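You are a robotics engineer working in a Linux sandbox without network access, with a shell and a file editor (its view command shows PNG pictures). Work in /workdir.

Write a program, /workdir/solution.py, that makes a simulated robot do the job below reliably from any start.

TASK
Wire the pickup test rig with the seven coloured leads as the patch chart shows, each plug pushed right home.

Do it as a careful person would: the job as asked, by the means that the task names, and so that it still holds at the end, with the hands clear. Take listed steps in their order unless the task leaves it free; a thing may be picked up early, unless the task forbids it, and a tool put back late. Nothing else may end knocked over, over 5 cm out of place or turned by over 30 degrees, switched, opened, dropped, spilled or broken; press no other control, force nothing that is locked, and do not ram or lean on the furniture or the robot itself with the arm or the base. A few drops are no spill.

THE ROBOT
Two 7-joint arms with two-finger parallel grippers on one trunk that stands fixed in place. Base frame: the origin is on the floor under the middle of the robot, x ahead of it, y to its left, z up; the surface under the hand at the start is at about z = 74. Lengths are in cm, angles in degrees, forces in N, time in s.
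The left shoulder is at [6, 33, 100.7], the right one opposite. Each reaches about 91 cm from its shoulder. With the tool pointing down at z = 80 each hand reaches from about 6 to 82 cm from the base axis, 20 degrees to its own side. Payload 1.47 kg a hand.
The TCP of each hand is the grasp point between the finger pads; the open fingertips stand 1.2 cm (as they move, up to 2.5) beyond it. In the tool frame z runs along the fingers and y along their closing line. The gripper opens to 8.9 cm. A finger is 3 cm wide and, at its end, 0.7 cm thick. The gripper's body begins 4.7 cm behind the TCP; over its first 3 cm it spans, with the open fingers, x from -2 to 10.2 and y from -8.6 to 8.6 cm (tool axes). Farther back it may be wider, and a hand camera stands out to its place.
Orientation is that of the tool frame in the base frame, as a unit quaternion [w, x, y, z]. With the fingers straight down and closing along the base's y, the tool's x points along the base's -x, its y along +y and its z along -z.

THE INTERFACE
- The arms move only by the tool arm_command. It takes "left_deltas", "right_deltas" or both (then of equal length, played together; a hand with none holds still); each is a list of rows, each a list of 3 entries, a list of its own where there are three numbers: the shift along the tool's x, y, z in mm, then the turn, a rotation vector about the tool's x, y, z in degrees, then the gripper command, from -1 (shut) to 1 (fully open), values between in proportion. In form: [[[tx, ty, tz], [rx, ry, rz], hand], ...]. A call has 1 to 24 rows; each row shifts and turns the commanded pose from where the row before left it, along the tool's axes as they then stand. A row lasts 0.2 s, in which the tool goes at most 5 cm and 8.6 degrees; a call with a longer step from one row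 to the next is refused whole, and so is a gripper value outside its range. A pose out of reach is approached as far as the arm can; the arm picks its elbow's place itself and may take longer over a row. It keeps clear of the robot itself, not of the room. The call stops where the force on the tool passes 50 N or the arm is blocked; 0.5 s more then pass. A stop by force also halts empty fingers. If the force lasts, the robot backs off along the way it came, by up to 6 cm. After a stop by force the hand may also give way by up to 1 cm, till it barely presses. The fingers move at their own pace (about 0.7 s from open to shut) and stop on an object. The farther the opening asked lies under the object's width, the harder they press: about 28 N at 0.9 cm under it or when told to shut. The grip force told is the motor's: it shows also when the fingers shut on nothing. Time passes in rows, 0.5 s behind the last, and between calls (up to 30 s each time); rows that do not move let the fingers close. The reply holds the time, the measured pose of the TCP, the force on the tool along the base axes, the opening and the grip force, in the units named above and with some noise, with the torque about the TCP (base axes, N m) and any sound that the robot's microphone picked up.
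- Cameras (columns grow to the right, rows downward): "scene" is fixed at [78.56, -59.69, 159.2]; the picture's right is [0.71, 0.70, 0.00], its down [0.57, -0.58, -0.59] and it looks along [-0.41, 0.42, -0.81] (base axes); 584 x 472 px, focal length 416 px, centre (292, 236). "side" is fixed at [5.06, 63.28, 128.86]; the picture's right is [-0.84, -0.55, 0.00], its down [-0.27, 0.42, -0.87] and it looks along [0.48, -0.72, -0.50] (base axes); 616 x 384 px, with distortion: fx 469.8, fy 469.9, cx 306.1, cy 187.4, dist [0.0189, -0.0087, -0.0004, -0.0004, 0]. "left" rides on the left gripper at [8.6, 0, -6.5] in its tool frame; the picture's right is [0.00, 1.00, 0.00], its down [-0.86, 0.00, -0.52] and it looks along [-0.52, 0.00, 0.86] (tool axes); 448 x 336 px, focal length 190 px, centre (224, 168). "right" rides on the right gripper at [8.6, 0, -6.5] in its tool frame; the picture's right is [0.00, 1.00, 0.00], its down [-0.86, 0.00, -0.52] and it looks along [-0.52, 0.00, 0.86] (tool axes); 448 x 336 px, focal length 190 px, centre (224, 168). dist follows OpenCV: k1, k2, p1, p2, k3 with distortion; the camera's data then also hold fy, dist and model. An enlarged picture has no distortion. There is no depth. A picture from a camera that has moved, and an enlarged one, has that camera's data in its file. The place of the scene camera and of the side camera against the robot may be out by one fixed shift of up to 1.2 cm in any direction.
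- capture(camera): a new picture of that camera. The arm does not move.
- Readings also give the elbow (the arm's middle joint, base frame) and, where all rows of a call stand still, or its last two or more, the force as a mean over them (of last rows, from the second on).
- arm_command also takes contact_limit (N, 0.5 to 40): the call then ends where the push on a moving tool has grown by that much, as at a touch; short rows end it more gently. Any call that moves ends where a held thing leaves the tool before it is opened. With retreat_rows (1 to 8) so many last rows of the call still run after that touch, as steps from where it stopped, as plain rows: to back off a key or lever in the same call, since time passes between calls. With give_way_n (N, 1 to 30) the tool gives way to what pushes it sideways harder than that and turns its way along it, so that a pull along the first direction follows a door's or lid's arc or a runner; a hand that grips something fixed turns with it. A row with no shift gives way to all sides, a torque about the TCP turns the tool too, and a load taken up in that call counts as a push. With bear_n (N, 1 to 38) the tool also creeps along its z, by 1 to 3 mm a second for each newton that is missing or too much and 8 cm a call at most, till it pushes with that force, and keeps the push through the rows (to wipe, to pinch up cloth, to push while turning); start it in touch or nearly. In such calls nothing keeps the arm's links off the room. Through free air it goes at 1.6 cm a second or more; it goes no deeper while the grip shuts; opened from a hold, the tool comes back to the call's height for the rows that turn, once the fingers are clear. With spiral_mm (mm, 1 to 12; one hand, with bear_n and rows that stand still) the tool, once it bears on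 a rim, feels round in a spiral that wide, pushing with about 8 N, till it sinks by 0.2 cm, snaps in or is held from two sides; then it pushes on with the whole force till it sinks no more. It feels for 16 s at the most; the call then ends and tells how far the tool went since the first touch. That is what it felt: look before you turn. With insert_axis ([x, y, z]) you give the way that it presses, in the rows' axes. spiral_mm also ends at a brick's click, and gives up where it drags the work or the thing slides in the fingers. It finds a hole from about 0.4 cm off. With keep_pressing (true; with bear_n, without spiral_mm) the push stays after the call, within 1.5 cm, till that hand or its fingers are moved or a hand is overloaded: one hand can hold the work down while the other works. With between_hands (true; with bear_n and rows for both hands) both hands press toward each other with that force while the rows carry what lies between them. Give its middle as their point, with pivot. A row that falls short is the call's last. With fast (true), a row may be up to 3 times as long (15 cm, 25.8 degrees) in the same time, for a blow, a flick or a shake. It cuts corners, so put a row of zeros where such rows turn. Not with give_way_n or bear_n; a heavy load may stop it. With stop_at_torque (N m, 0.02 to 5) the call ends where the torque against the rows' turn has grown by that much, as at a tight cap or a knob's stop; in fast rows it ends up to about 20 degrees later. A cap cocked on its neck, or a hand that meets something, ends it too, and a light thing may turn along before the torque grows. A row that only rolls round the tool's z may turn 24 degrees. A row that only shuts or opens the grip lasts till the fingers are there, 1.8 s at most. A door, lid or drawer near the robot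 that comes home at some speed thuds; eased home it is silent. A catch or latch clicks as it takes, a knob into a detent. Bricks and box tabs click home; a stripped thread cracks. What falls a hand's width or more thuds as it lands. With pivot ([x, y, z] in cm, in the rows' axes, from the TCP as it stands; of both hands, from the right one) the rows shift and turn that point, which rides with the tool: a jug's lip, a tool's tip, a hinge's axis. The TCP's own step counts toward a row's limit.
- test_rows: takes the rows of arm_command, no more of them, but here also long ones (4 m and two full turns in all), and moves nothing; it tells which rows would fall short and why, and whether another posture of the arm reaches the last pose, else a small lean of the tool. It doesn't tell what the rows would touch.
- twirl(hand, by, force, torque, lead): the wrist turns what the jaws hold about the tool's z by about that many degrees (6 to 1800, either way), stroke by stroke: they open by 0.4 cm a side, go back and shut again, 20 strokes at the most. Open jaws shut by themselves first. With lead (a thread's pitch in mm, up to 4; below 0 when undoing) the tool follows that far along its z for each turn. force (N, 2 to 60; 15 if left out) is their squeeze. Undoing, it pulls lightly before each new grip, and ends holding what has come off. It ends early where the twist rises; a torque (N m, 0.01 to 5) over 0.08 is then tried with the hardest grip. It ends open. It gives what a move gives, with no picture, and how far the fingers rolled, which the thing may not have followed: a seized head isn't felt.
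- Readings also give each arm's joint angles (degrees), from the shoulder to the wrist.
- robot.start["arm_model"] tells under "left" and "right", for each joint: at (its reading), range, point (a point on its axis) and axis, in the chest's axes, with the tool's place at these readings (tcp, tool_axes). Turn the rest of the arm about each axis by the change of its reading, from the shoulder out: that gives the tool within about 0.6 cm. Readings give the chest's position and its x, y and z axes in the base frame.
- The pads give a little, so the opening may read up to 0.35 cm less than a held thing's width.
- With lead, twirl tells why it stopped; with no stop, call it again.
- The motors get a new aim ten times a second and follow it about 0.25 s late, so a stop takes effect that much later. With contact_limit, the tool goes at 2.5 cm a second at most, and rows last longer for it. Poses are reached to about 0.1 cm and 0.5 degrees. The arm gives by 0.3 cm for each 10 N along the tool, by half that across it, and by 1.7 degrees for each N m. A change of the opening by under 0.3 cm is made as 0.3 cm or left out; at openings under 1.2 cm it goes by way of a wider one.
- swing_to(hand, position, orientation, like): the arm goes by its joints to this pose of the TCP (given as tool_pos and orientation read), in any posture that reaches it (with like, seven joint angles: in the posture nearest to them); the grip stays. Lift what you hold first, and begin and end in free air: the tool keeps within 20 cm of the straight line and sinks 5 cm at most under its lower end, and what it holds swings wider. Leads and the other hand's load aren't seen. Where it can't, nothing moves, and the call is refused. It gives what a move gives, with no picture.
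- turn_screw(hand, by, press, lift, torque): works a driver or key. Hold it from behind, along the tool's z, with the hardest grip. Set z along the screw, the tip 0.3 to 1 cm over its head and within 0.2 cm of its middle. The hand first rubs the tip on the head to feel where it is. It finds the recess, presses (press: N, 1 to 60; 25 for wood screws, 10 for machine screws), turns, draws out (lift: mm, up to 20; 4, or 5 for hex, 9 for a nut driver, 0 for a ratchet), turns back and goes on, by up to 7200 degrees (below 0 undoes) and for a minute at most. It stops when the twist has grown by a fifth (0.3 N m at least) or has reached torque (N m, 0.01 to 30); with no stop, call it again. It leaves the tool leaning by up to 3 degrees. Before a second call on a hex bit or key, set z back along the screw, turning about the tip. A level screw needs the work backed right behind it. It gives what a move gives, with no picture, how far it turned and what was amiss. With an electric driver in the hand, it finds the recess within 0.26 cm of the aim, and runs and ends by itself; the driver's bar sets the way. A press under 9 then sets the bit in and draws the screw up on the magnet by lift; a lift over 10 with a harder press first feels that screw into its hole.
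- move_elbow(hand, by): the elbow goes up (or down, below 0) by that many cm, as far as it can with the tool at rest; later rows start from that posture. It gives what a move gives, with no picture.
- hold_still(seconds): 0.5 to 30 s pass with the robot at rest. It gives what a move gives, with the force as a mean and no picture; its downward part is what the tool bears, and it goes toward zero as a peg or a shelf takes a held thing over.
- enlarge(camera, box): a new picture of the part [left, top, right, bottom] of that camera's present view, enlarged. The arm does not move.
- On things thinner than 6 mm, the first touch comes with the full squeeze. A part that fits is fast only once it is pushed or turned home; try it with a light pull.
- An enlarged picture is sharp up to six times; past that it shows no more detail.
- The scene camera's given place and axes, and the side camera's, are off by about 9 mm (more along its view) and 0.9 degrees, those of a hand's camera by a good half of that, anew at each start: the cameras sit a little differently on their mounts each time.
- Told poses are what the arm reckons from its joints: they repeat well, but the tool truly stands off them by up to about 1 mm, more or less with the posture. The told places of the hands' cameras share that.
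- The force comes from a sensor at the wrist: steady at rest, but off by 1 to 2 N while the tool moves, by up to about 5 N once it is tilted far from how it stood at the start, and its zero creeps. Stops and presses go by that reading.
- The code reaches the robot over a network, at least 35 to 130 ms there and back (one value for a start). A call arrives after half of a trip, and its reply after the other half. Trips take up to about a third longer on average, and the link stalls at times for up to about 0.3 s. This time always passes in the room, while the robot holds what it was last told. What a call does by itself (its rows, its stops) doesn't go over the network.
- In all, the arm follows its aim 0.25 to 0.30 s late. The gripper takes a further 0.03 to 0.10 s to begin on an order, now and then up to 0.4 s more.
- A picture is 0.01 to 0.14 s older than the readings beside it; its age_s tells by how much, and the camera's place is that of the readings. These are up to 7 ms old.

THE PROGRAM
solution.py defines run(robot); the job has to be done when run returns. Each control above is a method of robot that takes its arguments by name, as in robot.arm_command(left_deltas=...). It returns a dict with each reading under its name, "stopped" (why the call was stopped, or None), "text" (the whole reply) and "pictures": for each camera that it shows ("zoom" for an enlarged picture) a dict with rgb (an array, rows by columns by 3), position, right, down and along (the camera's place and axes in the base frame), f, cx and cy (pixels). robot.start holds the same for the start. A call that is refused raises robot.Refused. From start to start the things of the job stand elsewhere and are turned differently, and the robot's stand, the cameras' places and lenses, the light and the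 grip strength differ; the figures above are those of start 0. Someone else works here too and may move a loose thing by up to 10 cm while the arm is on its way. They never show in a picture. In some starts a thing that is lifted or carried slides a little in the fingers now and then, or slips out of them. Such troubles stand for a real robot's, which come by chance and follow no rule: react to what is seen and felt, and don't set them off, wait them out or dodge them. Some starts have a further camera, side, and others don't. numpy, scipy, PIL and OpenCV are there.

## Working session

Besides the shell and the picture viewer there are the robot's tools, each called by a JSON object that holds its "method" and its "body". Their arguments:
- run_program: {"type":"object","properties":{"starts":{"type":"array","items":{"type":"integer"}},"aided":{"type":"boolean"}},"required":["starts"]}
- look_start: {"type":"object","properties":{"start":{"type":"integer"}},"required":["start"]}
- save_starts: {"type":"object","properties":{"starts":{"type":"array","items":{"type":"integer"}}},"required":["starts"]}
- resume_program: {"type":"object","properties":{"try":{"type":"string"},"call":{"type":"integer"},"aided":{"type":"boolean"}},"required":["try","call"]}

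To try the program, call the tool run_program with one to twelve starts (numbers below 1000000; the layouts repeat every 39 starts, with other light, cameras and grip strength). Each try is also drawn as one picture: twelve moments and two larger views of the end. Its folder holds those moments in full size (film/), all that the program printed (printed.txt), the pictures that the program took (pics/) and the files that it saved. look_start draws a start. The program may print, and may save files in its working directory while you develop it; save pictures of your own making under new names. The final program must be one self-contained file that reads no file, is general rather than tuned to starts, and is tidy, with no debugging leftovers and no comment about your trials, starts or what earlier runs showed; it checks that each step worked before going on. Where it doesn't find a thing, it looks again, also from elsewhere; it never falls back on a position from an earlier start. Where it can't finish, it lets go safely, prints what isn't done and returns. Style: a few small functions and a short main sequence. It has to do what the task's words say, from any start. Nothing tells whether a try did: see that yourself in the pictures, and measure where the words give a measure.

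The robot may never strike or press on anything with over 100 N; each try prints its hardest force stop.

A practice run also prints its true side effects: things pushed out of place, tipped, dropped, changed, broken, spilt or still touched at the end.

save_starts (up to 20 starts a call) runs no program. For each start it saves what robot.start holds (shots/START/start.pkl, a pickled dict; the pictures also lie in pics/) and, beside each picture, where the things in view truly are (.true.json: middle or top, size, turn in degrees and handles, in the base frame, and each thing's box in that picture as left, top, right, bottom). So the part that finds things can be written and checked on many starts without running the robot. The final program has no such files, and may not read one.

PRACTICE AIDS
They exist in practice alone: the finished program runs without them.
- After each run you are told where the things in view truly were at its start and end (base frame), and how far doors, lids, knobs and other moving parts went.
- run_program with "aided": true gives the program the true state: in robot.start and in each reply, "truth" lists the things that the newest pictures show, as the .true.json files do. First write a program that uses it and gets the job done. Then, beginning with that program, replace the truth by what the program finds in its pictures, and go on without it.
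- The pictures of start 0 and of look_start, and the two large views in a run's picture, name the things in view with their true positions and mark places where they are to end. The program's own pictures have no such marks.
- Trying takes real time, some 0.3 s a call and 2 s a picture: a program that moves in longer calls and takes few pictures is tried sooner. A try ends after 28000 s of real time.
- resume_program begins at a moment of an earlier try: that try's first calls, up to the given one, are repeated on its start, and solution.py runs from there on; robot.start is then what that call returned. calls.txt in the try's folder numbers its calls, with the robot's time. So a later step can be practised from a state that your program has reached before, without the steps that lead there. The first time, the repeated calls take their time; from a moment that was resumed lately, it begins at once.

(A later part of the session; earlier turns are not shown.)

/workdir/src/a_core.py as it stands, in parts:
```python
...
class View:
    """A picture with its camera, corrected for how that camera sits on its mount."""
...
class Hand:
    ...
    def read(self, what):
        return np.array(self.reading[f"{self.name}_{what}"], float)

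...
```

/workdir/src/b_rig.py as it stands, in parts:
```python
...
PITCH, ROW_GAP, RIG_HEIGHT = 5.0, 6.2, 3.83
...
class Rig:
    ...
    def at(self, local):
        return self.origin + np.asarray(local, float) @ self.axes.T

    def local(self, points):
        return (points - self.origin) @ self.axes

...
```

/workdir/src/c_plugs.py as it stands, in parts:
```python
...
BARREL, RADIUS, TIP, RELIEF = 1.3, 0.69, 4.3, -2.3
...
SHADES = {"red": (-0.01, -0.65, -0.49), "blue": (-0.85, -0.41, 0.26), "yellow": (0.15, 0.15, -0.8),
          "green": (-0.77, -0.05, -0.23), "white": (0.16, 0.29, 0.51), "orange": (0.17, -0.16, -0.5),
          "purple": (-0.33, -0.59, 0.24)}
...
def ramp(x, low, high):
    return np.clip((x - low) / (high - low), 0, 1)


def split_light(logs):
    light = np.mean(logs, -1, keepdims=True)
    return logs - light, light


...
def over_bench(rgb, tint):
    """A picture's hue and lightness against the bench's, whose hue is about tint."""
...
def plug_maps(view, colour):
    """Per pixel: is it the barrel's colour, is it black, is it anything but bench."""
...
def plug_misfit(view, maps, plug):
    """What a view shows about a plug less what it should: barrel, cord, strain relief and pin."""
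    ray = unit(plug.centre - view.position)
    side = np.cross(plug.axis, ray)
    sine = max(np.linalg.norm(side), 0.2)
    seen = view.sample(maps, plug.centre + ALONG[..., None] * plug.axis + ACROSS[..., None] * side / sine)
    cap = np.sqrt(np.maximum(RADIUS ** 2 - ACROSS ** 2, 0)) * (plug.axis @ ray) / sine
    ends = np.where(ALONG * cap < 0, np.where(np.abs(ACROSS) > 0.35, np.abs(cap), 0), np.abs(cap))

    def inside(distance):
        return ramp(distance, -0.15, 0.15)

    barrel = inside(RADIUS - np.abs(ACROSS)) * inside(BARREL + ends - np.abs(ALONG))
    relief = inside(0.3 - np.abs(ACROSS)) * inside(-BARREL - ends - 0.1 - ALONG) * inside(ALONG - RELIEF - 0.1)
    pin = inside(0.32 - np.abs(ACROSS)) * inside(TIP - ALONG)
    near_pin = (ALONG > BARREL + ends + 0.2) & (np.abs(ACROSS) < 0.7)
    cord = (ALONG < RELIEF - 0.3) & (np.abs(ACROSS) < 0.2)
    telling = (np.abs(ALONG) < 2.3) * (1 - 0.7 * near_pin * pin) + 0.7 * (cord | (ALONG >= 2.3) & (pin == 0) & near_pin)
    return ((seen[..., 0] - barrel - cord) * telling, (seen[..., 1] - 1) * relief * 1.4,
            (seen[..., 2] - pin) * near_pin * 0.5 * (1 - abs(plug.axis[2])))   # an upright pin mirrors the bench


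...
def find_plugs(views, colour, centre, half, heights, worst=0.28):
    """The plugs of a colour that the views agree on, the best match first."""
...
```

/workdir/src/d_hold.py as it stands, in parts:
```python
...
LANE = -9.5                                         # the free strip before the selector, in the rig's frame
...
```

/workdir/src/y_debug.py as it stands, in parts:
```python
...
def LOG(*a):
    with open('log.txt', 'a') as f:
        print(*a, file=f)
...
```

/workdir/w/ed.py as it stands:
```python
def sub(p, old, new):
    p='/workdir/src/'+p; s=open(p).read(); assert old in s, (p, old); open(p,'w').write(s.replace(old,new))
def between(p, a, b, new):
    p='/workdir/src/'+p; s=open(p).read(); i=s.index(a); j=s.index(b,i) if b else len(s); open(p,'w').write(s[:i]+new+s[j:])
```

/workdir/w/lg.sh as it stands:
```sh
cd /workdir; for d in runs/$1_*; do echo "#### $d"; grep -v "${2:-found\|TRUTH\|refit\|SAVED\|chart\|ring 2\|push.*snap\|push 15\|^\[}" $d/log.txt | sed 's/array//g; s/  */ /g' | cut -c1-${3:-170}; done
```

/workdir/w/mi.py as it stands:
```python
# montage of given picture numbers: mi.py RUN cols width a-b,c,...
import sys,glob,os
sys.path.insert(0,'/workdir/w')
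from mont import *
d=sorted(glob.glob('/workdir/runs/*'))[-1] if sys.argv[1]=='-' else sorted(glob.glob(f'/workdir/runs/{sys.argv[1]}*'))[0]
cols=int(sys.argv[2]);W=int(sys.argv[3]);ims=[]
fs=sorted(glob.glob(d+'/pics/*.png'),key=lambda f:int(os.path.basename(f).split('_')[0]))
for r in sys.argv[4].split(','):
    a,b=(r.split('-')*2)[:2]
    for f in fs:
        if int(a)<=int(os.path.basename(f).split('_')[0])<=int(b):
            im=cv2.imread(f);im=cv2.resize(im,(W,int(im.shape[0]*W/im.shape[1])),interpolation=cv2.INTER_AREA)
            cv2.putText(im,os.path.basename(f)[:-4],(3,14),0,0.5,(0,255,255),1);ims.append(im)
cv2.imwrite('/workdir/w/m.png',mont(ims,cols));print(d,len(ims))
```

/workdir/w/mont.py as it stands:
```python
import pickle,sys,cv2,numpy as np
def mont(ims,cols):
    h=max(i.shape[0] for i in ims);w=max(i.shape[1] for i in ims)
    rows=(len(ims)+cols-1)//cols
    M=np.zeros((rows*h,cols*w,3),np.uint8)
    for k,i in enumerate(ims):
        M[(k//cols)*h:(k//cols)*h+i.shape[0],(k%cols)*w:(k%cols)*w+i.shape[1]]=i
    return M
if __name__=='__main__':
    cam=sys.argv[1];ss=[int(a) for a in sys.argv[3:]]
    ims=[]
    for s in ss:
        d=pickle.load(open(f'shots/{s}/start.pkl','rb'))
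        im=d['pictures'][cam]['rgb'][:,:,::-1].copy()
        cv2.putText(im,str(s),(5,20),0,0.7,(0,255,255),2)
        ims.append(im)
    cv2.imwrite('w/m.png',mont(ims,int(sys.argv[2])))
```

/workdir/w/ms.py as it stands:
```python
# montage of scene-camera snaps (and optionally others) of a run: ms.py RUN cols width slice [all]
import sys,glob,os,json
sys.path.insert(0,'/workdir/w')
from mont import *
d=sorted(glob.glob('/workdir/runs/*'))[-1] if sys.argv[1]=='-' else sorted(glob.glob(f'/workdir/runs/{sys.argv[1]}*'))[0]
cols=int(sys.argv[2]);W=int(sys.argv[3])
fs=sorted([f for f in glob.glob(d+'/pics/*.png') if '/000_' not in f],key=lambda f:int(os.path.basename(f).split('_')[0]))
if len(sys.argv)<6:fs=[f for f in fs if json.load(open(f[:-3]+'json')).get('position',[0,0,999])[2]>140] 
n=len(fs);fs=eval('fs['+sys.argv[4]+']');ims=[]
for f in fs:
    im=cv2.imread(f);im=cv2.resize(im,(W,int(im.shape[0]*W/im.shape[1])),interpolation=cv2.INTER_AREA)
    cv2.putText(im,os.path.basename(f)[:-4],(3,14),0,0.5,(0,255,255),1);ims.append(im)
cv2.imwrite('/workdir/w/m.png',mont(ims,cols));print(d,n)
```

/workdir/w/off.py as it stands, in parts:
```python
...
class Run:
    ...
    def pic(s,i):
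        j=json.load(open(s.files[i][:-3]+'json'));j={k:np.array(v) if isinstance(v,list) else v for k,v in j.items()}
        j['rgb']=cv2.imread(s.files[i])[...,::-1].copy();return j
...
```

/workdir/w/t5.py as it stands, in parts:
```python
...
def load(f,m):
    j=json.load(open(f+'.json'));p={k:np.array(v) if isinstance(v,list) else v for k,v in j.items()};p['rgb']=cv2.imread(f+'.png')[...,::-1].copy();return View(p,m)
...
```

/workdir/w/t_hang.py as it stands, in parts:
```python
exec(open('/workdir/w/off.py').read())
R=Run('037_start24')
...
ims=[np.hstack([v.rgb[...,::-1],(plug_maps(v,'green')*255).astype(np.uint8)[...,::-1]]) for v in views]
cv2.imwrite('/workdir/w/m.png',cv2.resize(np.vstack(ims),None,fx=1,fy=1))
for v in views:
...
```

```bash
cd /workdir; sh w/lg.sh 038
```

```text
#### runs/038_start40
== yellow 5 C 04:44:49
 pick right -0.2 [ 8.64 -47.31 -3.14] [-0.98 -0.19 0. ] [1. 0. 0.] [-0. 0. -1.]
 hangs left [ 0.43 0.58 -0.09] [ 0.05 -0.08 -1. ] 90
 hangs right [0.41 0.4 0.7 ] [-0.03 0.05 -1. ] 90
 probes 3 [[-0.06,0.07,-0.08],[-0.2,-0.01,-0.01],[0.07,-0.06,-1.08]]
 tip right C -90 [ 0.06 -0.03 -2.99] [ -9. 35. 28. 109. 43. 37. 68.]
 probes 3 [[-0.08,-0.02,-0.84],[-0.21,0.01,-0.27],[-0.01,-0.04,-1.13]]
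 tip left 5 120 [-0.03 -0.04 -3.1 ] [ 25. 40. 23. 111. 9. -7. 150.]
== green 2 D 04:47:05
 pick left -0.2 [-1.18 17.4 -3.14] [0.95 0.32 0. ] [1. 0. 0.] [-0. 0. -1.]
 hangs right [-0.31 -0.95 -0.22] [-0.03 0.12 -0.99] 90
 hangs left [-0.36 -0.62 -0.02] [ 0.06 -0.08 -0.99] 90
 ring unseen
 probes 1 [[-0.11,-0.04,-1.14]]
 tip right D -90 [-0.08 -0.05 -3.06] [-34. 42. 50. 113. 19. 33. 81.]
 probes 5 [[-0.21,-0.0,-0.38],[0.07,-0.04,-0.07],[-0.48,-0.06,-0.12],[-0.19,0.1,-0.18],[-0.23,-0.06,-0.96]]
 push 19 -1.22 [ 2.2 -1.4 9.3] 1.41 
 tip left 2 120 [-0.04 -0.02 -3.07] [-12. 35. 52. 128. 44. -10. 102.]
END 4 459.0
#### runs/038_start41
== orange 4 F 04:44:57
 pick right -0.2 [ 11.76 -57.75 -3.14] [0.98 0.18 0. ] [1. 0. 0.] [-0. 0. -1.]
 hangs left [ 0.36 0.56 -0.97] [ 0.07 -0.09 -0.99] 90
SETBACK the orange plug does not hang free [([-45., -32., 69., 109., 30., 85., 108.]), ([-47., 4., 72., 120., 14., 63., 68.])] [(1.41), (8.89)]
 hangs right [0.41 0.68 0.09] [-0.07 -0.02 -1. ] 90
 probes 3 [[-0.02,0.01,-0.17],[-0.27,-0.01,-0.01],[0.1,-0.08,-1.1]]
 tip right F -90 [ 0.1 -0.06 -3. ] [-40. 26. 35. 122. 36. 47. 56.]
 probes 4 [[-0.09,-0.04,-0.1],[-0.28,-0.06,-0.06],[-0.23,0.15,-0.07],[0.15,0.05,-1.08]]
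 tip left 4 120 [ 0.15 0.06 -3.04] [ 30. 35. 23. 120. 16. -12. 148.]
== purple OUT IN 04:47:33
 pick left -0.2 [12.03 12.48 -3.14] [-0.95 0.31 0. ] [1. 0. 0.] [-0. -0. -1.]
 hangs right [-0.76 -0.77 0.06] [-0.07 0.08 -0.99] 90
 hangs left [-0.11 -0.72 0.51] [ 0.05 -0.07 -1. ] 90
 probes 1 [[0.04,-0.1,-1.09]]
 tip right IN -90 [ 0.06 -0.07 -3. ] [-44. 27. 27. 116. 32. 56. 50.]
 probes 8 [[-0.05,0.08,-0.49],[0.09,0.01,-0.14],[-0.16,0.04,-0.19],[-0.11,-0.05,-0.18],[-0.16,0.17,-0.19],[0.42,0.09,-0.01],[-0.34,-0.03,-0.03],[-0.08,0.08,-1.03]]
 tip left OUT 120 [-0.05 0.08 -2.99] [-84. -70. 122. 80. 100. 35. 123.]
END 4 510.9
#### runs/038_start42
== white 6 E 04:44:53
 pick left -0.2 [ 8.4 19.18 -3.14] [-0.98 0.2 0. ] [1. 0. 0.] [-0. -0. -1.]
SETBACK the white plug does not hang free [([ 22., 1., 17., 95., -0., 84., 129.]), ([-26., 15., 52., 110., 5., 65., 73.])] [(1.4), (8.89)]
SETBACK the white plug does not hang free [([ 22., 0., 17., 96., 0., 84., 129.]), ([-26., 15., 52., 110., 5., 65., 73.])] [(1.4), (8.84)]
 pick right -0.8 [-10.41 -5.54 -2.77] [ 0.26 0.94 -0.23] [0.94 0. 0.34] [ 0.03 0.12 -0.99]
SETBACK the white plug does not hang free [([-26., 14., 52., 111., 5., 65., 73.]), ([ 12., 0., 26., 99., -0., 81., 129.])] [(8.89), (1.35)]
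SETBACK the white plug does not hang free [([-28., 15., 54., 111., 5., 65., 73.]), ([ 12., 0., 26., 99., -0., 81., 128.])] [(8.84), (1.4)]
GIVEN UP white
== orange 4 F 04:47:05
 pick right 0.4 [ 12.1 -54.19 -3.14] [ 0.94 -0.34 0. ] [0.94 0. 0.34] [ 0.32 -0.12 -0.94]
 hangs left [-0.84 1.02 -1.32] [-0.02 -0.06 -1. ] 90
 hangs right [-0.08 0.53 0.05] [ 0.07 0.19 -0.98] 90
 probes 1 [[-0.09,0.06,-1.16]]
 tip right F -90 [-0.1 0.07 -3.12] [-36. 39. 46. 113. 24. 39. 73.]
 probes 1 [[-0.14,-0.14,-1.12]]
 tip left 4 120 [-0.12 -0.15 -3.14] [ -1. 36. 43. 126. 21. -11. 127.]
END 2 521.2
#### runs/038_start43
== white 6 E 04:44:30
 pick left -0.2 [ 7.8 19.84 -3.14] [-0.92 0.38 0. ] [1. 0. 0.] [-0. -0. -1.]
SETBACK the white plug does not hang free [([ -9., -10., 47., 104., 8., 83., 126.]), ([-37., 2., 62., 120., 15., 64., 68.])] [(1.39), (8.87)]
SETBACK the white plug does not hang free [([ -8., -10., 46., 104., 8., 83., 126.]), ([-38., 3., 62., 120., 15., 64., 68.])] [(1.39), (8.87)]
 pick right -0.8 [ -9.88 -11. -2.76] [ 0.3 0.94 -0.14] [0.94 0. 0.34] [ 0.06 0.19 -0.98]
SETBACK the white plug does not hang free [([-33., 2., 57., 121., 16., 64., 67.]), ([ -6., -10., 44., 107., 7., 81., 126.])] [(8.87), (1.36)]
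SETBACK the white plug does not hang free [([-32., 2., 57., 121., 16., 64., 67.]), ([ -6., -10., 44., 107., 7., 81., 126.])] [(8.87), (1.36)]
GIVEN UP white
== orange 4 F 04:46:59
 pick right -0.2 [ 3.9 -55.06 -3.14] [0.96 0.28 0. ] [1. 0. 0.] [-0. 0. -1.]
 hangs left [-0.74 0.98 -0.51] [-0.03 -0.07 -1. ] 90
 hangs right [-0.01 0.35 0.14] [ 0.06 0.04 -1. ] 90
 ring 1 [ 0.03 -0.06 -0. ] -0.0 [0. 0. 0.]
 probes 3 [[-0.09,0.06,-0.31],[-0.26,0.01,-0.16],[0.05,0.05,-1.19]]
 tip right F -90 [ 0.06 0.05 -3.14] [-34. 33. 50. 123. 30. 31. 73.]
 probes 1 [[-0.16,-0.04,-1.09]]
 push 19 -0.2 [ 0. 1.3 18.1] 1.39 
 tip left 4 120 [-0.04 -0.02 -3.05] [-21. 40. 67. 136. 51. -20. 93.]
END 2 553.3
#### runs/038_start44
#### runs/038_start45
== white 6 E 04:44:31
 pick left -0.2 [14.72 24.8 -3.14] [-0.98 -0.19 0. ] [1. 0. 0.] [-0. 0. -1.]
 off [ 0.87 -0.23 2.09] 3.2 None [ -6.7 23.8 1.8 115.4 -5.1 39.2 -170.8]
 off [1.04 0.19 2.08] 3.6 stopped in row 4 (left hand): the force on the tool passed its limit at 58 N (the readings are from after the stop); the commanded pose is now t
SETBACK the left hand did not get there: stopped in row 4 (left hand): the force on the tool passed its limit at 58 N (the readings are from after the stop); the commande
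 pick left -0.2 [14.7 24.78 -3.14] [-0.98 -0.19 0. ] [1. 0. 0.] [-0. 0. -1.]
 off [ 0.89 -0.16 2.09] 3.0 None [ -6.2 23.9 1.2 115.1 -4.6 39.4 -171.4]
 off [0.95 0.03 1.9 ] 4.0 stopped in row 4 (left hand): the force on the tool passed its limit at 58 N (the readings are from after the stop); the commanded pose is now t
SETBACK the left hand did not get there: stopped in row 4 (left hand): the force on the tool passed its limit at 58 N (the readings are from after the stop); the commande
 pick left -0.2 [15.54 20.67 -3.14] [-0.98 -0.2 -0. ] [1. 0. 0.] [-0. 0. -1.]
SETBACK the white plug does not hang free [([-62., -69., 52., 105., 56., 118., 87.]), ([-35., -14., 58., 129., 30., 67., 58.])] [(1.4), (8.88)]
SETBACK the white plug does not hang free [([-62., -69., 52., 105., 57., 118., 87.]), ([-36., -14., 59., 129., 31., 67., 58.])] [(1.4), (8.83)]
GIVEN UP white
== orange 4 F 04:46:47
 pick right -0.2 [ -7.32 -51.61 -3.14] [ 0.99 0.15 -0. ] [1. 0. 0.] [-0. 0. -1.]
 hangs left [-0.54 1.12 -0.51] [-0.04 -0.09 -1. ] 90
 hangs right [-0.01 0.25 0.24] [ 0.05 0.04 -1. ] 90
 probes 4 [[-0.07,0.03,-0.27],[-0.31,0.04,-0.15],[0.06,-0.05,-0.25],[-0.12,-0.11,-1.0]]
 tip right F -90 [-0.1 -0.08 -2.97] [-36. 24. 52. 133. 46. 30. 62.]
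 probes 1 [[-0.14,0.02,-1.11]]
 tip left 4 120 [-0.13 0.04 -2.91] [-69. -30. 112. 138. 118. 34. 67.]
END 2 512.6
#### runs/038_start46
== yellow 5 C 04:44:31
 pick right -0.2 [ 21.34 -36.73 -3.14] [-0.79 -0.61 0. ] [1. 0. 0.] [-0. 0. -1.]
 hangs left [0.78 0.64 0.08] [-0.28 0.09 -0.96] 90
 hangs right [-1.62 0.92 1.42] [ 0.19 -0.04 -0.98] 90
 ring 1 [-0.07 -0.03 -0. ] -0.0 [0. 0. 0.]
 probes 3 [[-0.19,0.04,-0.23],[-0.04,-0.01,-0.01],[-0.24,0.08,-0.85]]
 push 19 -0.05 [ 0.3 -1.1 18. ] 1.36 
 push 23 -0.05 [-1. -1.4 23.8] 1.36 
 tip right C -90 [ 0.01 0.1 -2.93] [ 12. 31. 20. 111. 54. 31. 72.]
 probes 1 [[-0.17,-0.04,-1.02]]
 tip left 5 120 [-0.12 -0.05 -3.09] [ -4. 35. 52. 133. 35. -17. 116.]
== green 2 D 04:47:04
 pick left -0.1 [-11.59 19.88 -3.14] [ 0.87 0.49 -0. ] [0.94 0. 0.34] [ 0.3 0.17 -0.94]
 hangs right [ 0.55 -0.9 -0.79] [ 0.04 0.1 -0.99] 90
SETBACK the green plug does not hang free [([ 49., 1., -25., 120., 18., 65., 66.]), ([-44., -32., 68., 109., 30., 85., 108.])] [(8.89), (1.4)]
 hangs left [-0.08 -0.78 0.03] [-0.04 -0.25 -0.97] 90
 probes 1 [[-0.2,0.1,-1.0]]
 tip right D -90 [-0.1 0.14 -2.99] [-20. 37. 49. 119. 31. 22. 80.]
 probes 4 [[-0.21,-0.05,-0.23],[0.06,-0.06,-0.15],[-0.16,0.15,-0.16],[-0.42,-0.08,-1.09]]
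 push 19 -0.24 [-2. 1.3 18.5] 1.4 
 tip left 2 120 [-0.28 -0.09 -3.15] [-33. 23. 63. 136. 106. 3. 36.]
END 4 500.5
#### runs/038_start47
== green 2 D 04:44:30
 pick left -0.2 [-4.88 17.62 -3.14] [ 0.99 0.11 -0. ] [1. 0. 0.] [-0. 0. -1.]
 hangs right [-0.51 -0.97 -0.21] [-0.05 0.08 -1. ] 90
 hangs left [-0.16 -0.85 0.15] [ 0.05 -0.11 -0.99] 90
 probes 1 [[-0.12,-0.03,-1.06]]
 tip right D -90 [-0.05 -0.02 -3.08] [-33. 40. 49. 115. 21. 31. 79.]
 ring 1 [ 0.12 0.07 -0. ] -0.0 [0. 0. 0.]
 probes 5 [[-0.26,-0.09,-0.23],[-0.0,-0.02,-0.23],[-0.34,0.11,-0.33],[-0.07,0.04,-0.2],[-0.51,0.03,-1.11]]
 push 19 -0.1 [ 0.5 -0.9 18.2] 1.36 
 push 23 -0.05 [ 0.8 -0.4 22.3] 1.36 
 push 27 -0.04 [ 0.5 -0.1 27.4] 1.36 
 push 16 -0.5 [ 1.5 -1. 12.9] 0.72 
 tip left 2 120 [ 0.08 0.03 -1.13] [-15. 32. 55. 131. 36. -8. 108.]
== white 6 E 04:46:53
 pick left -0.2 [ 5.71 17.98 -3.14] [-1. -0. 0.] [1. 0. 0.] [-0. 0. -1.]
SETBACK the white plug has moved [([ 0., 25., 13., 110., -8., 47., -163.]), ([-29., -21., -0., 114., 0., 87., -29.])] [(3.72), (2.68)]
 pick left -0.2 [ 5.72 17.98 -3.14] [-1. -0. 0.] [1. 0. 0.] [-0. 0. -1.]
SETBACK the white plug has moved [([ -1., 24., 14., 110., -8., 47., -162.]), ([-29., -21., -1., 114., -0., 87., -29.])] [(3.67), (2.68)]
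 pick left -0.2 [ 5.72 17.97 -3.14] [-1. -0. 0.] [1. 0. 0.] [-0. 0. -1.]
SETBACK the white plug has moved [([ -1., 24., 14., 110., -8., 46., -163.]), ([-28., -21., -1., 114., -0., 87., -29.])] [(3.67), (2.68)]
 pick left -0.2 [ 5.72 17.97 -3.14] [-1. -0.01 0. ] [1. 0. 0.] [-0. 0. -1.]
SETBACK the white plug does not hang free [([-18., 1., 57., 96., -1., 83., 129.]), ([-28., 16., 54., 110., 4., 65., 74.])] [(1.4), (8.83)]
GIVEN UP white
END 2 491.3grep: runs/038_start44/log.txt: No such file or directory
```

```bash
cd /workdir && cat > w/hang.py <<'E'
# montage of catch views (zoom 2.8) : hang.py RUN slice ...
import glob,json,os,sys,cv2
sys.path.insert(0,'/workdir/w')
from mont import *
ims=[];z=float(sys.argv[1]);cols=int(sys.argv[2]);W=int(sys.argv[3])
for d,sl in zip(sys.argv[4::2],sys.argv[5::2]):
  fs=sorted(glob.glob(f'/workdir/runs/{d}/pics/*_zoom.json'),key=lambda f:int(os.path.basename(f).split('_')[0]))
  js=[json.load(open(f)) for f in fs]
  fs=[f for f,j in zip(fs,js) if abs(j['f']/js[0]['f']*1.3-z)<0.03 and j['position'][2]<140]
  for g in eval('fs['+sl+']'):
        im=cv2.imread(g[:-4]+'png');im=cv2.resize(im,(W,W*3//4),interpolation=cv2.INTER_AREA);cv2.putText(im,d[-2:]+'/'+os.path.basename(g).split('_')[0],(3,14),0,0.5,(0,255,255),1);ims.append(im)
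cv2.imwrite('/workdir/w/m.png',mont(ims,cols))
E
python3 w/hang.py 2.8 6 310 038_start42 0:3 038_start43 0:3 038_start45 0:3 038_start47 6:9 038_start41 3:6 038_start46 9:12
```

```text
(no output)
```

View /workdir/w/m.png

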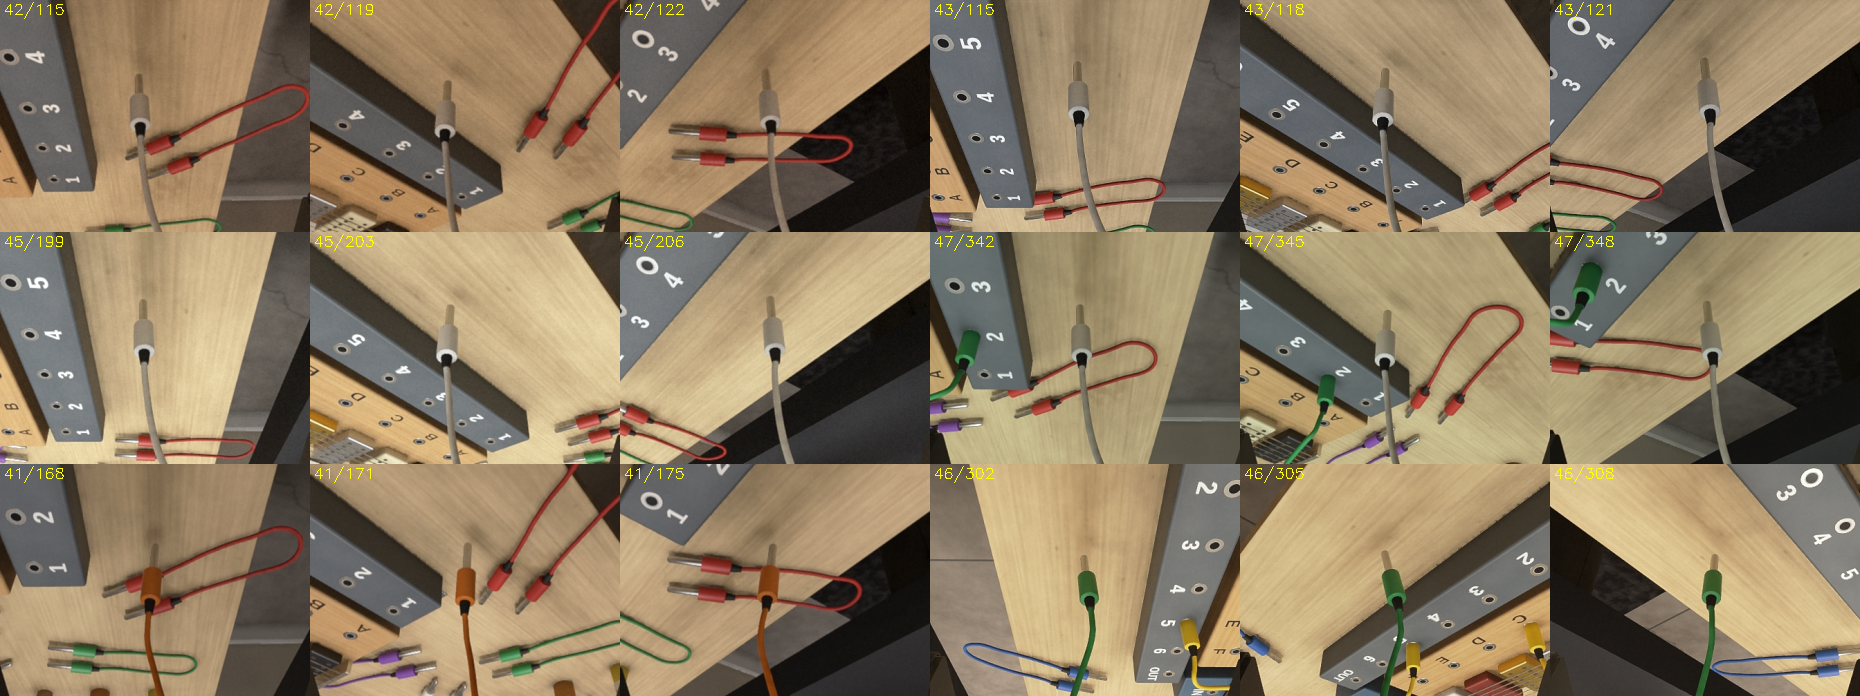

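```bash
cd /workdir && cat > w/t_hang.py <<'E'
exec(open('/workdir/w/off.py').read())
import pickle
cases=[('038_start42',(115,119,122),'right','white'),('038_start43',(115,118,121),'right','white'),('038_start45',(199,203,206),'right','white'),('038_start47',(342,345,348),'right','white'),
('038_start41',(168,171,175),'right','orange'),('038_start46',(302,305,308),'left','green'),('037_start24',(673,676,679),'right','green')]
out=[]
for d,ids,h,c in cases:
    R=Run(d);s=1 if h=='left' else -1
    place=R.rig.at([LANE,R.rig.local(R.rig.origin*[1,0,1])[1]+2.5*s,TIP+2-RIG_HEIGHT])
    out.append((d,c,place,[(R.pic(i),R.mount[h],R.tint[h]) for i in ids]))
R=Run('038_start47')
z=[i for i in R.ids if abs(R.pic(i)['f']/R.pic(R.ids[0])['f']*1.3-3)<.03]
close=[(R.pic(i),R.mount['left'],R.tint['left']) for i in z[1:5]]
pickle.dump((out,close),open('/workdir/w/hang.pkl','wb'))
ims=[]
white=split_light(np.array(SHADES['white']))[0]
for d,c,place,vs in out:
    views=[View(*v) for v in vs];print(d,c)
    find_plugs(views,c,place,7,place[2]+np.arange(-4,5,0.5),0.45)
    if c=='white':
        for v in views[:2]:
            hue,light=over_bench(v.rgb,v.tint);al=hue@white/(white@white)
            ims.append(np.hstack([v.rgb[60:240,150:300,::-1],cv2.applyColorMap(np.clip(al*128+64,0,255).astype(np.uint8)[60:240,150:300],cv2.COLORMAP_JET),cv2.applyColorMap(np.clip(light*128+160,0,255).astype(np.uint8)[60:240,150:300],cv2.COLORMAP_JET)]))
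            m=(al>0.3)[100:175,190:250]&(light>-0.6)[100:175,190:250];print('  side',np.percentile(al[100:175,190:250][m],[20,50,80]),np.percentile(light[100:175,190:250][m],[20,50,80]),np.median(hue[100:175,190:250][m],0))
top=np.vstack([np.hstack(ims[:4]),np.hstack(ims[4:])])
row=[]
for v in close[::3]:
    v=View(*v);row+=[v.rgb[...,::-1],(plug_maps(v,'white')*255).astype(np.uint8)[...,::-1]]
row=np.hstack(row);row=np.pad(row,((0,0),(0,top.shape[1]-row.shape[1]),(0,0)))
cv2.imwrite('/workdir/w/m.png',np.vstack([top,row]))
E
python3 w/t_hang.py; grep refit runs/038_start47/log.txt
```

```text
038_start42 white
  side [0.37 0.43 0.52] [-0.19 -0.15 -0.12] [-0.06 -0.02  0.08]
  side [0.4  0.45 0.49] [-0.24 -0.13 -0.03] [-0.07 -0.02  0.09]
038_start43 white
  side [0.38 0.46 0.83] [-0.2  -0.13  0.08] [-0.07 -0.02  0.09]
  side [0.42 0.55 0.79] [-0.25 -0.04  0.05] [-0.09 -0.02  0.11]
038_start45 white
  side [0.34 0.39 0.73] [-0.2  -0.18 -0.04] [-0.06 -0.02  0.08]
  side [0.4  0.46 0.51] [-0.23 -0.09  0.01] [-0.07 -0.03  0.09]
038_start47 white
  side [0.35 0.38 0.47] [-0.24 -0.2  -0.17] [-0.06 -0.02  0.07]
  side [0.41 0.48 0.51] [-0.27 -0.13 -0.02] [-0.07 -0.02  0.09]
038_start41 orange
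   found orange 0.37 0.41 [38.97 -1.96 80.51] [-0.12  0.26  0.96]
038_start46 green
037_start24 green
   found green 0.22 0.26 [47.84 -3.1  79.94] [-0.04  0.1  -0.99]
   refit 0.14 [ 0.11  0.06 -0.01] [ 0.01  0.   -0.  ]
   refit 0.14 [-0.   -0.   -0.05] [0. 0. 0.]
   refit 0.13 [-0.    0.   -0.03] [ 0.  0. -0.]
   refit 0.17 [-0.    0.   -0.05] [0. 0. 0.]
   refit 0.53 [0.03 0.05 0.08] [-0.   -0.01 -0.  ]
   refit 0.53 [0.03 0.04 0.06] [-0.01 -0.01 -0.  ]
   refit 0.5 [ 0.02 -0.06  0.09] [-0.    0.01 -0.  ]
   refit 0.5 [-0.05 -0.    0.08] [ 0.  0. -0.]
```

View /workdir/w/m.png

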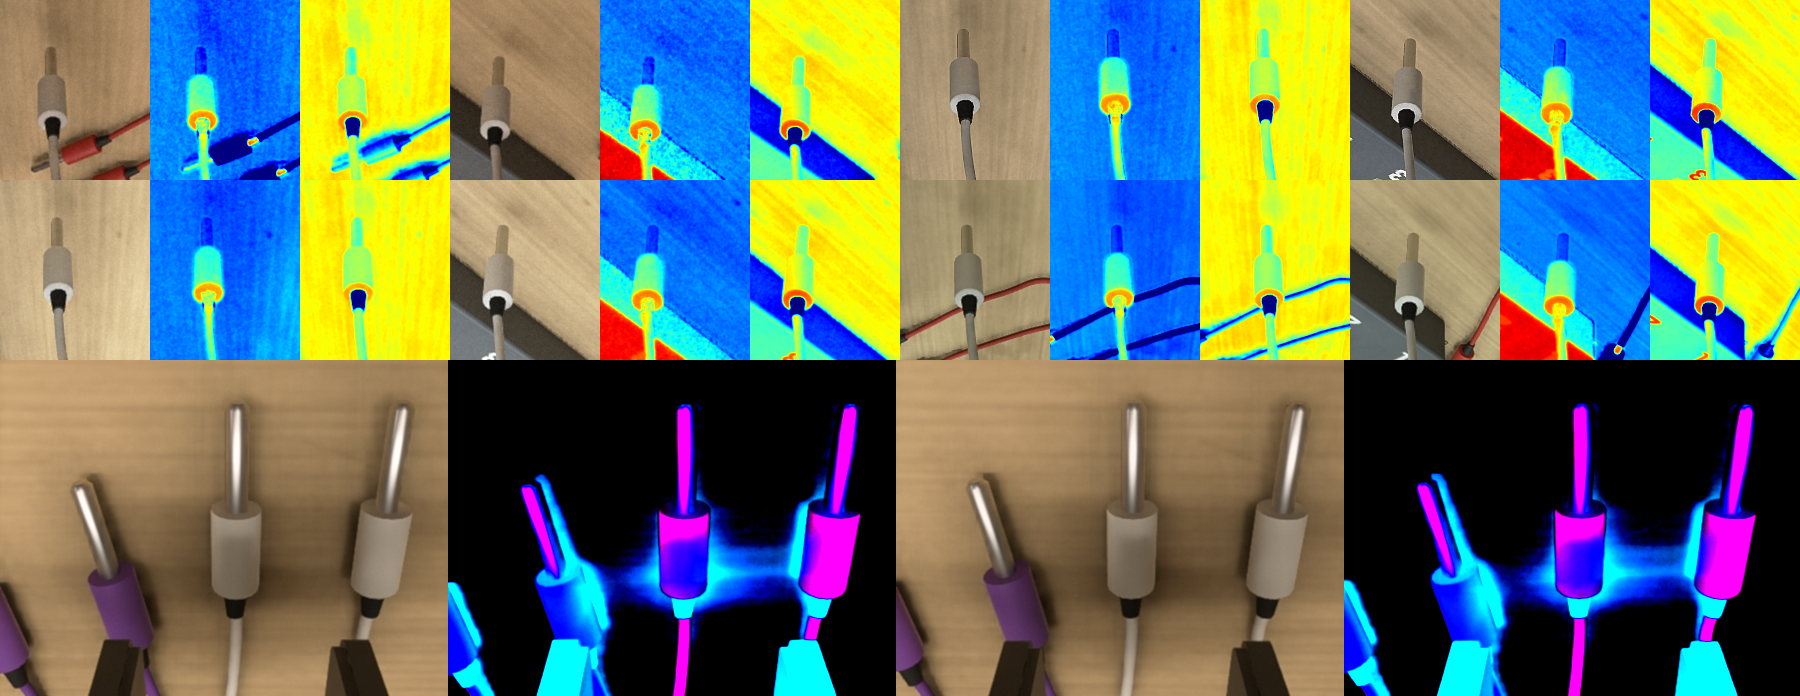

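```bash
cd /workdir && python3 - <<'E'
exec(open('/workdir/w/ed.py').read())
between('c_plugs.py','    grey, darkest =','def plug_maps','''    pure = ramp(across / np.maximum(along, 0.6), 0.5, 0.27)
    if colour == "white":
        return pure * ramp(along, 0.14, 0.34) * ramp(light - 0.65 * along, -0.95, -0.7)
    grey = max(white @ wanted / (wanted @ wanted), 0)
    return pure * ramp(along, 0.2 + 0.8 * grey, 0.7 + 0.3 * grey) * ramp(light, -2.2, -1.85)


''')
E
cat > w/t_hang2.py <<'E'
import pickle,numpy as np
for f in 'a_core b_rig c_plugs'.split(): exec(open(f'/workdir/src/{f}.py').read())
np.set_printoptions(precision=2,suppress=True,linewidth=200);LOG=print
out,close=pickle.load(open('/workdir/w/hang.pkl','rb'))
rows=[]
for d,c,place,vs in out:
    views=[View(*v) for v in vs];print(d,c)
    find_plugs(views,c,place,7,place[2]+np.arange(-4,5,0.5),0.45)
    if d[-2:] in('42','41','46'):
        row=[]
        for v in views:
            row+=[v.rgb[40:300,90:360,::-1],(plug_maps(v,c)*255).astype(np.uint8)[40:300,90:360,::-1]]
        rows.append(np.hstack(row))
        hue,light=over_bench(views[0].rgb,views[0].tint)
        p={'42':(160,200),'41':(165,220),'46':(175,225)}[d[-2:]];print(hue[p],light[p],split_light(np.array(SHADES[c]))[0])
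cv2.imwrite('/workdir/w/m.png',np.vstack(rows))
E
python3 w/t_hang2.py
```

```text
038_start42 white
   found white 0.09 0.15 [44.09 -3.38 80.4 ] [ 0.06  0.09 -0.99]
[-0.06 -0.02  0.08] -0.12925386 [-0.16 -0.03  0.19]
038_start43 white
   found white 0.09 0.15 [39.05 -3.24 80.29] [ 0.05  0.07 -1.  ]
038_start45 white
   found white 0.1 0.16 [34.28 -3.29 80.3 ] [ 0.05  0.09 -0.99]
038_start47 white
   found white 0.09 0.15 [44.33 -3.39 80.39] [ 0.06  0.09 -0.99]
038_start41 orange
   found orange 0.37 0.41 [38.97 -1.96 80.51] [-0.12  0.26  0.96]
[ 0.55  0.07 -0.62] -0.7693033 [ 0.33  0.   -0.34]
038_start46 green
[-0.24  0.32 -0.08] -0.9724264 [-0.42  0.3   0.12]
037_start24 green
   found green 0.22 0.26 [47.84 -3.1  79.94] [-0.04  0.1  -0.99]
```

View /workdir/w/m.png

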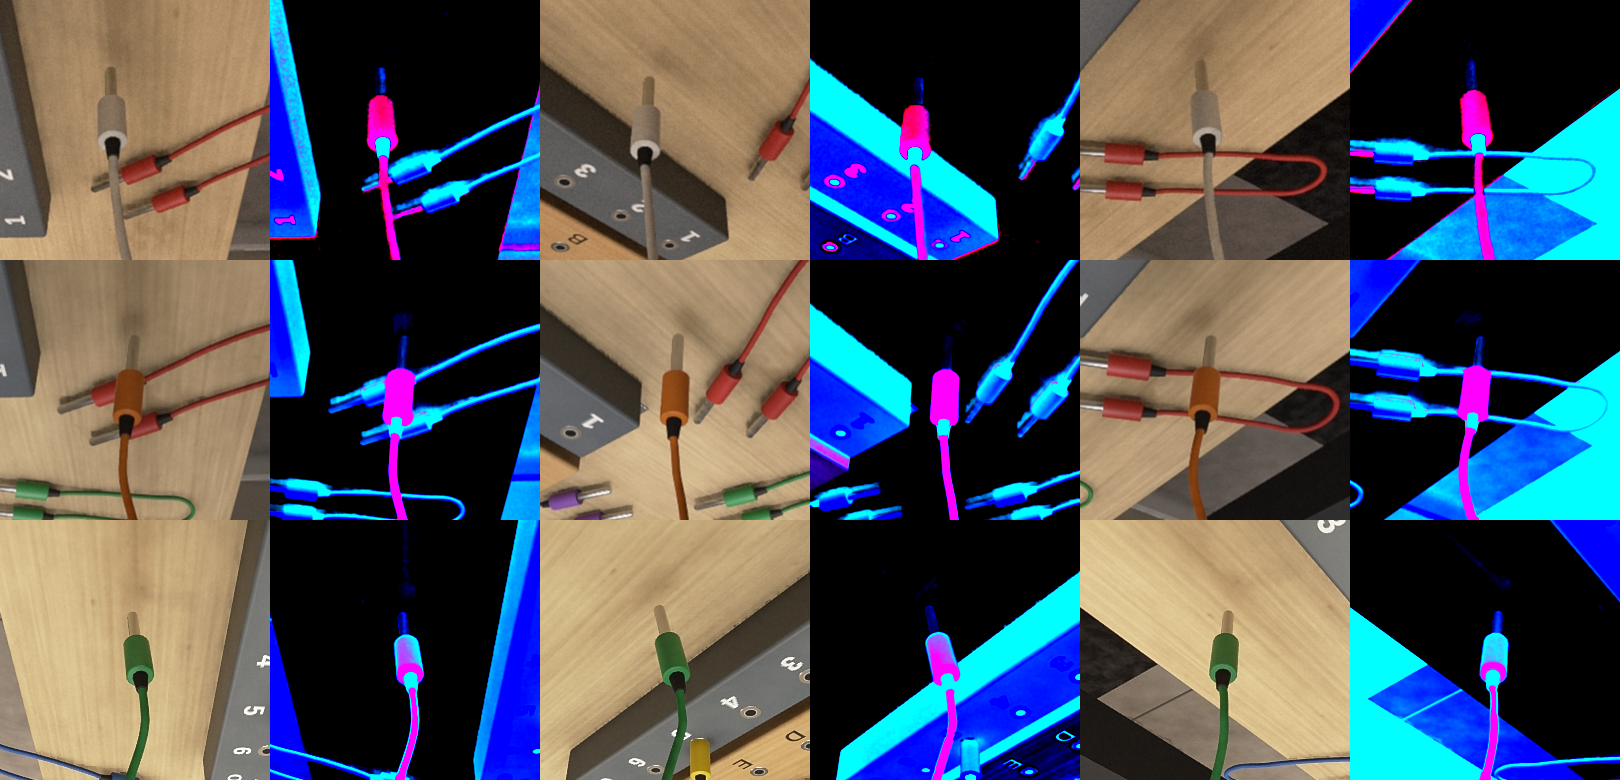

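```bash
cd /workdir && for f in runs/038*/log.txt; do grep -B2 "TRUTH shut" $f | grep -v "^--\|hangs" | paste - - | sed 's/\[[^]]*\] *\[[^]]*\]//; s/TRUTH shut \[[^]]*\]//; s/  */ /g' | cut -c1-100; grep -A1 "TRUTH check" $f | grep -v "^--" | sed 's/TRUTH check \[[^]]*\]//;s/want.*//' | paste - - | sed 's/  */ /g'| cut -c1-80; echo; done; tail -n 30 runs/038_start44/calls.txt | head -30 | tr '\n' ';'; python3 w/mi.py 038_start44 5 360 1-40;  cp w/m.png w/m1.png; python3 w/ms.py 038_start45 5 360 "0:3";python3 -c "
import cv2,numpy as np
a,b=cv2.imread('w/m1.png'),cv2.imread('w/m.png');cv2.imwrite('w/m.png',np.vstack([a,b]))"
```

```text
 found green 0.21 0.24 	 164.0 4 off [ 0.02 0.07 -0.01] want tilt 6.9 bearing 104 gap 1.41
 found green 0.19 0.23 	 13.0 3 off [ 0.23 -0.02 -0.13] want tilt 5.8 bearing -54 gap 1.41
 165.0 3 off [0.02 0.12 0.03] 	 refit 0.13 [-0. -0. 0.06] [0. 0. 0.]
 43.0 4 off [ 0.19 0.07 -0.23] 	 refit 0.09 [-0. 0. -0.13] [0. 0. 0.]

 found purple 0.15 0.19 	 170.0 5 off [ 0.08 0.03 -0.04] want tilt 5.7 bearing 130 gap 1.36
 found purple 0.13 0.17 	 5.0 4 off [ 0.11 -0.02 -0.09] want tilt 5.1 bearing -56 gap 1.41
 171.0 0 off [0.03 0.04 0.01] 	 refit 0.11 [-0. 0. -0.07] [0. 0. 0.]
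 39.0 3 off [0.06 0.1 0.01] 	 refit 0.1 [ 0. -0. -0.] [0. 0. 0.]




 found green 0.19 0.23 	 -166.0 4 off [ 0.19 0.07 -0.07] want tilt 6.5 bearing 66 gap 1.4
 found green 0.44 0.48 	 -6.0 11 off [ 0.1 -0.03 -0.13] want tilt 14.6 bearing -99 gap 1.4
 -166.0 3 off [ 0.12 0.05 -0.07] 	 refit 0.2 [ 0. -0. -0.08] [-0. -0. 0.]
 23.0 3 off [ 0.1 0.06 -0.16] 	 refit 0.13 [-0. 0. -0.12] [ 0. -0. 0.]

 found green 0.17 0.21 	 171.0 4 off [-0.06 0.01 0.01] want tilt 5.4 bearing 124 gap 1.36
 found green 0.22 0.26 	 6.0 4 off [ 0.3 0.02 -0.18] want tilt 7.1 bearing -67 gap 1.36
 170.0 1 off [-0.02 -0. 0.02] 	 refit 0.14 [-0. -0. -0.05] [0. 0. 0.]
 35.0 5 off [ 0.26 0.05 -0.18] 	 refit 0.13 [-0. 0. -0.03] [ 0. 0. -0.]
 36.0 1 off [ 0.22 -0. -0.19] 	 refit 0.17 [-0. 0. -0.05] [0. 0. 0.]

1 1.2 s arm_command;2 4.4 s swing_to;3 5.5 s arm_command;4 8.5 s swing_to;5 8.5 s test_rows;6 12.3 s arm_command;7 13.5 s arm_command;8 13.5 s enlarge;9 14.5 s arm_command;10 17.0 s swing_to;11 17.1 s test_rows;12 21.1 s arm_command;13 21.1 s enlarge;14 21.2 s test_rows;15 23.9 s arm_command;16 24.0 s enlarge;17 24.1 s test_rows;18 26.8 s arm_command;19 26.9 s enlarge;20 26.9 s test_rows;21 29.5 s arm_command;22 29.6 s enlarge;23 29.6 s test_rows;24 32.6 s arm_command;25 32.7 s enlarge;/workdir/runs/038_start44 6
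/workdir/runs/038_start45 7
```

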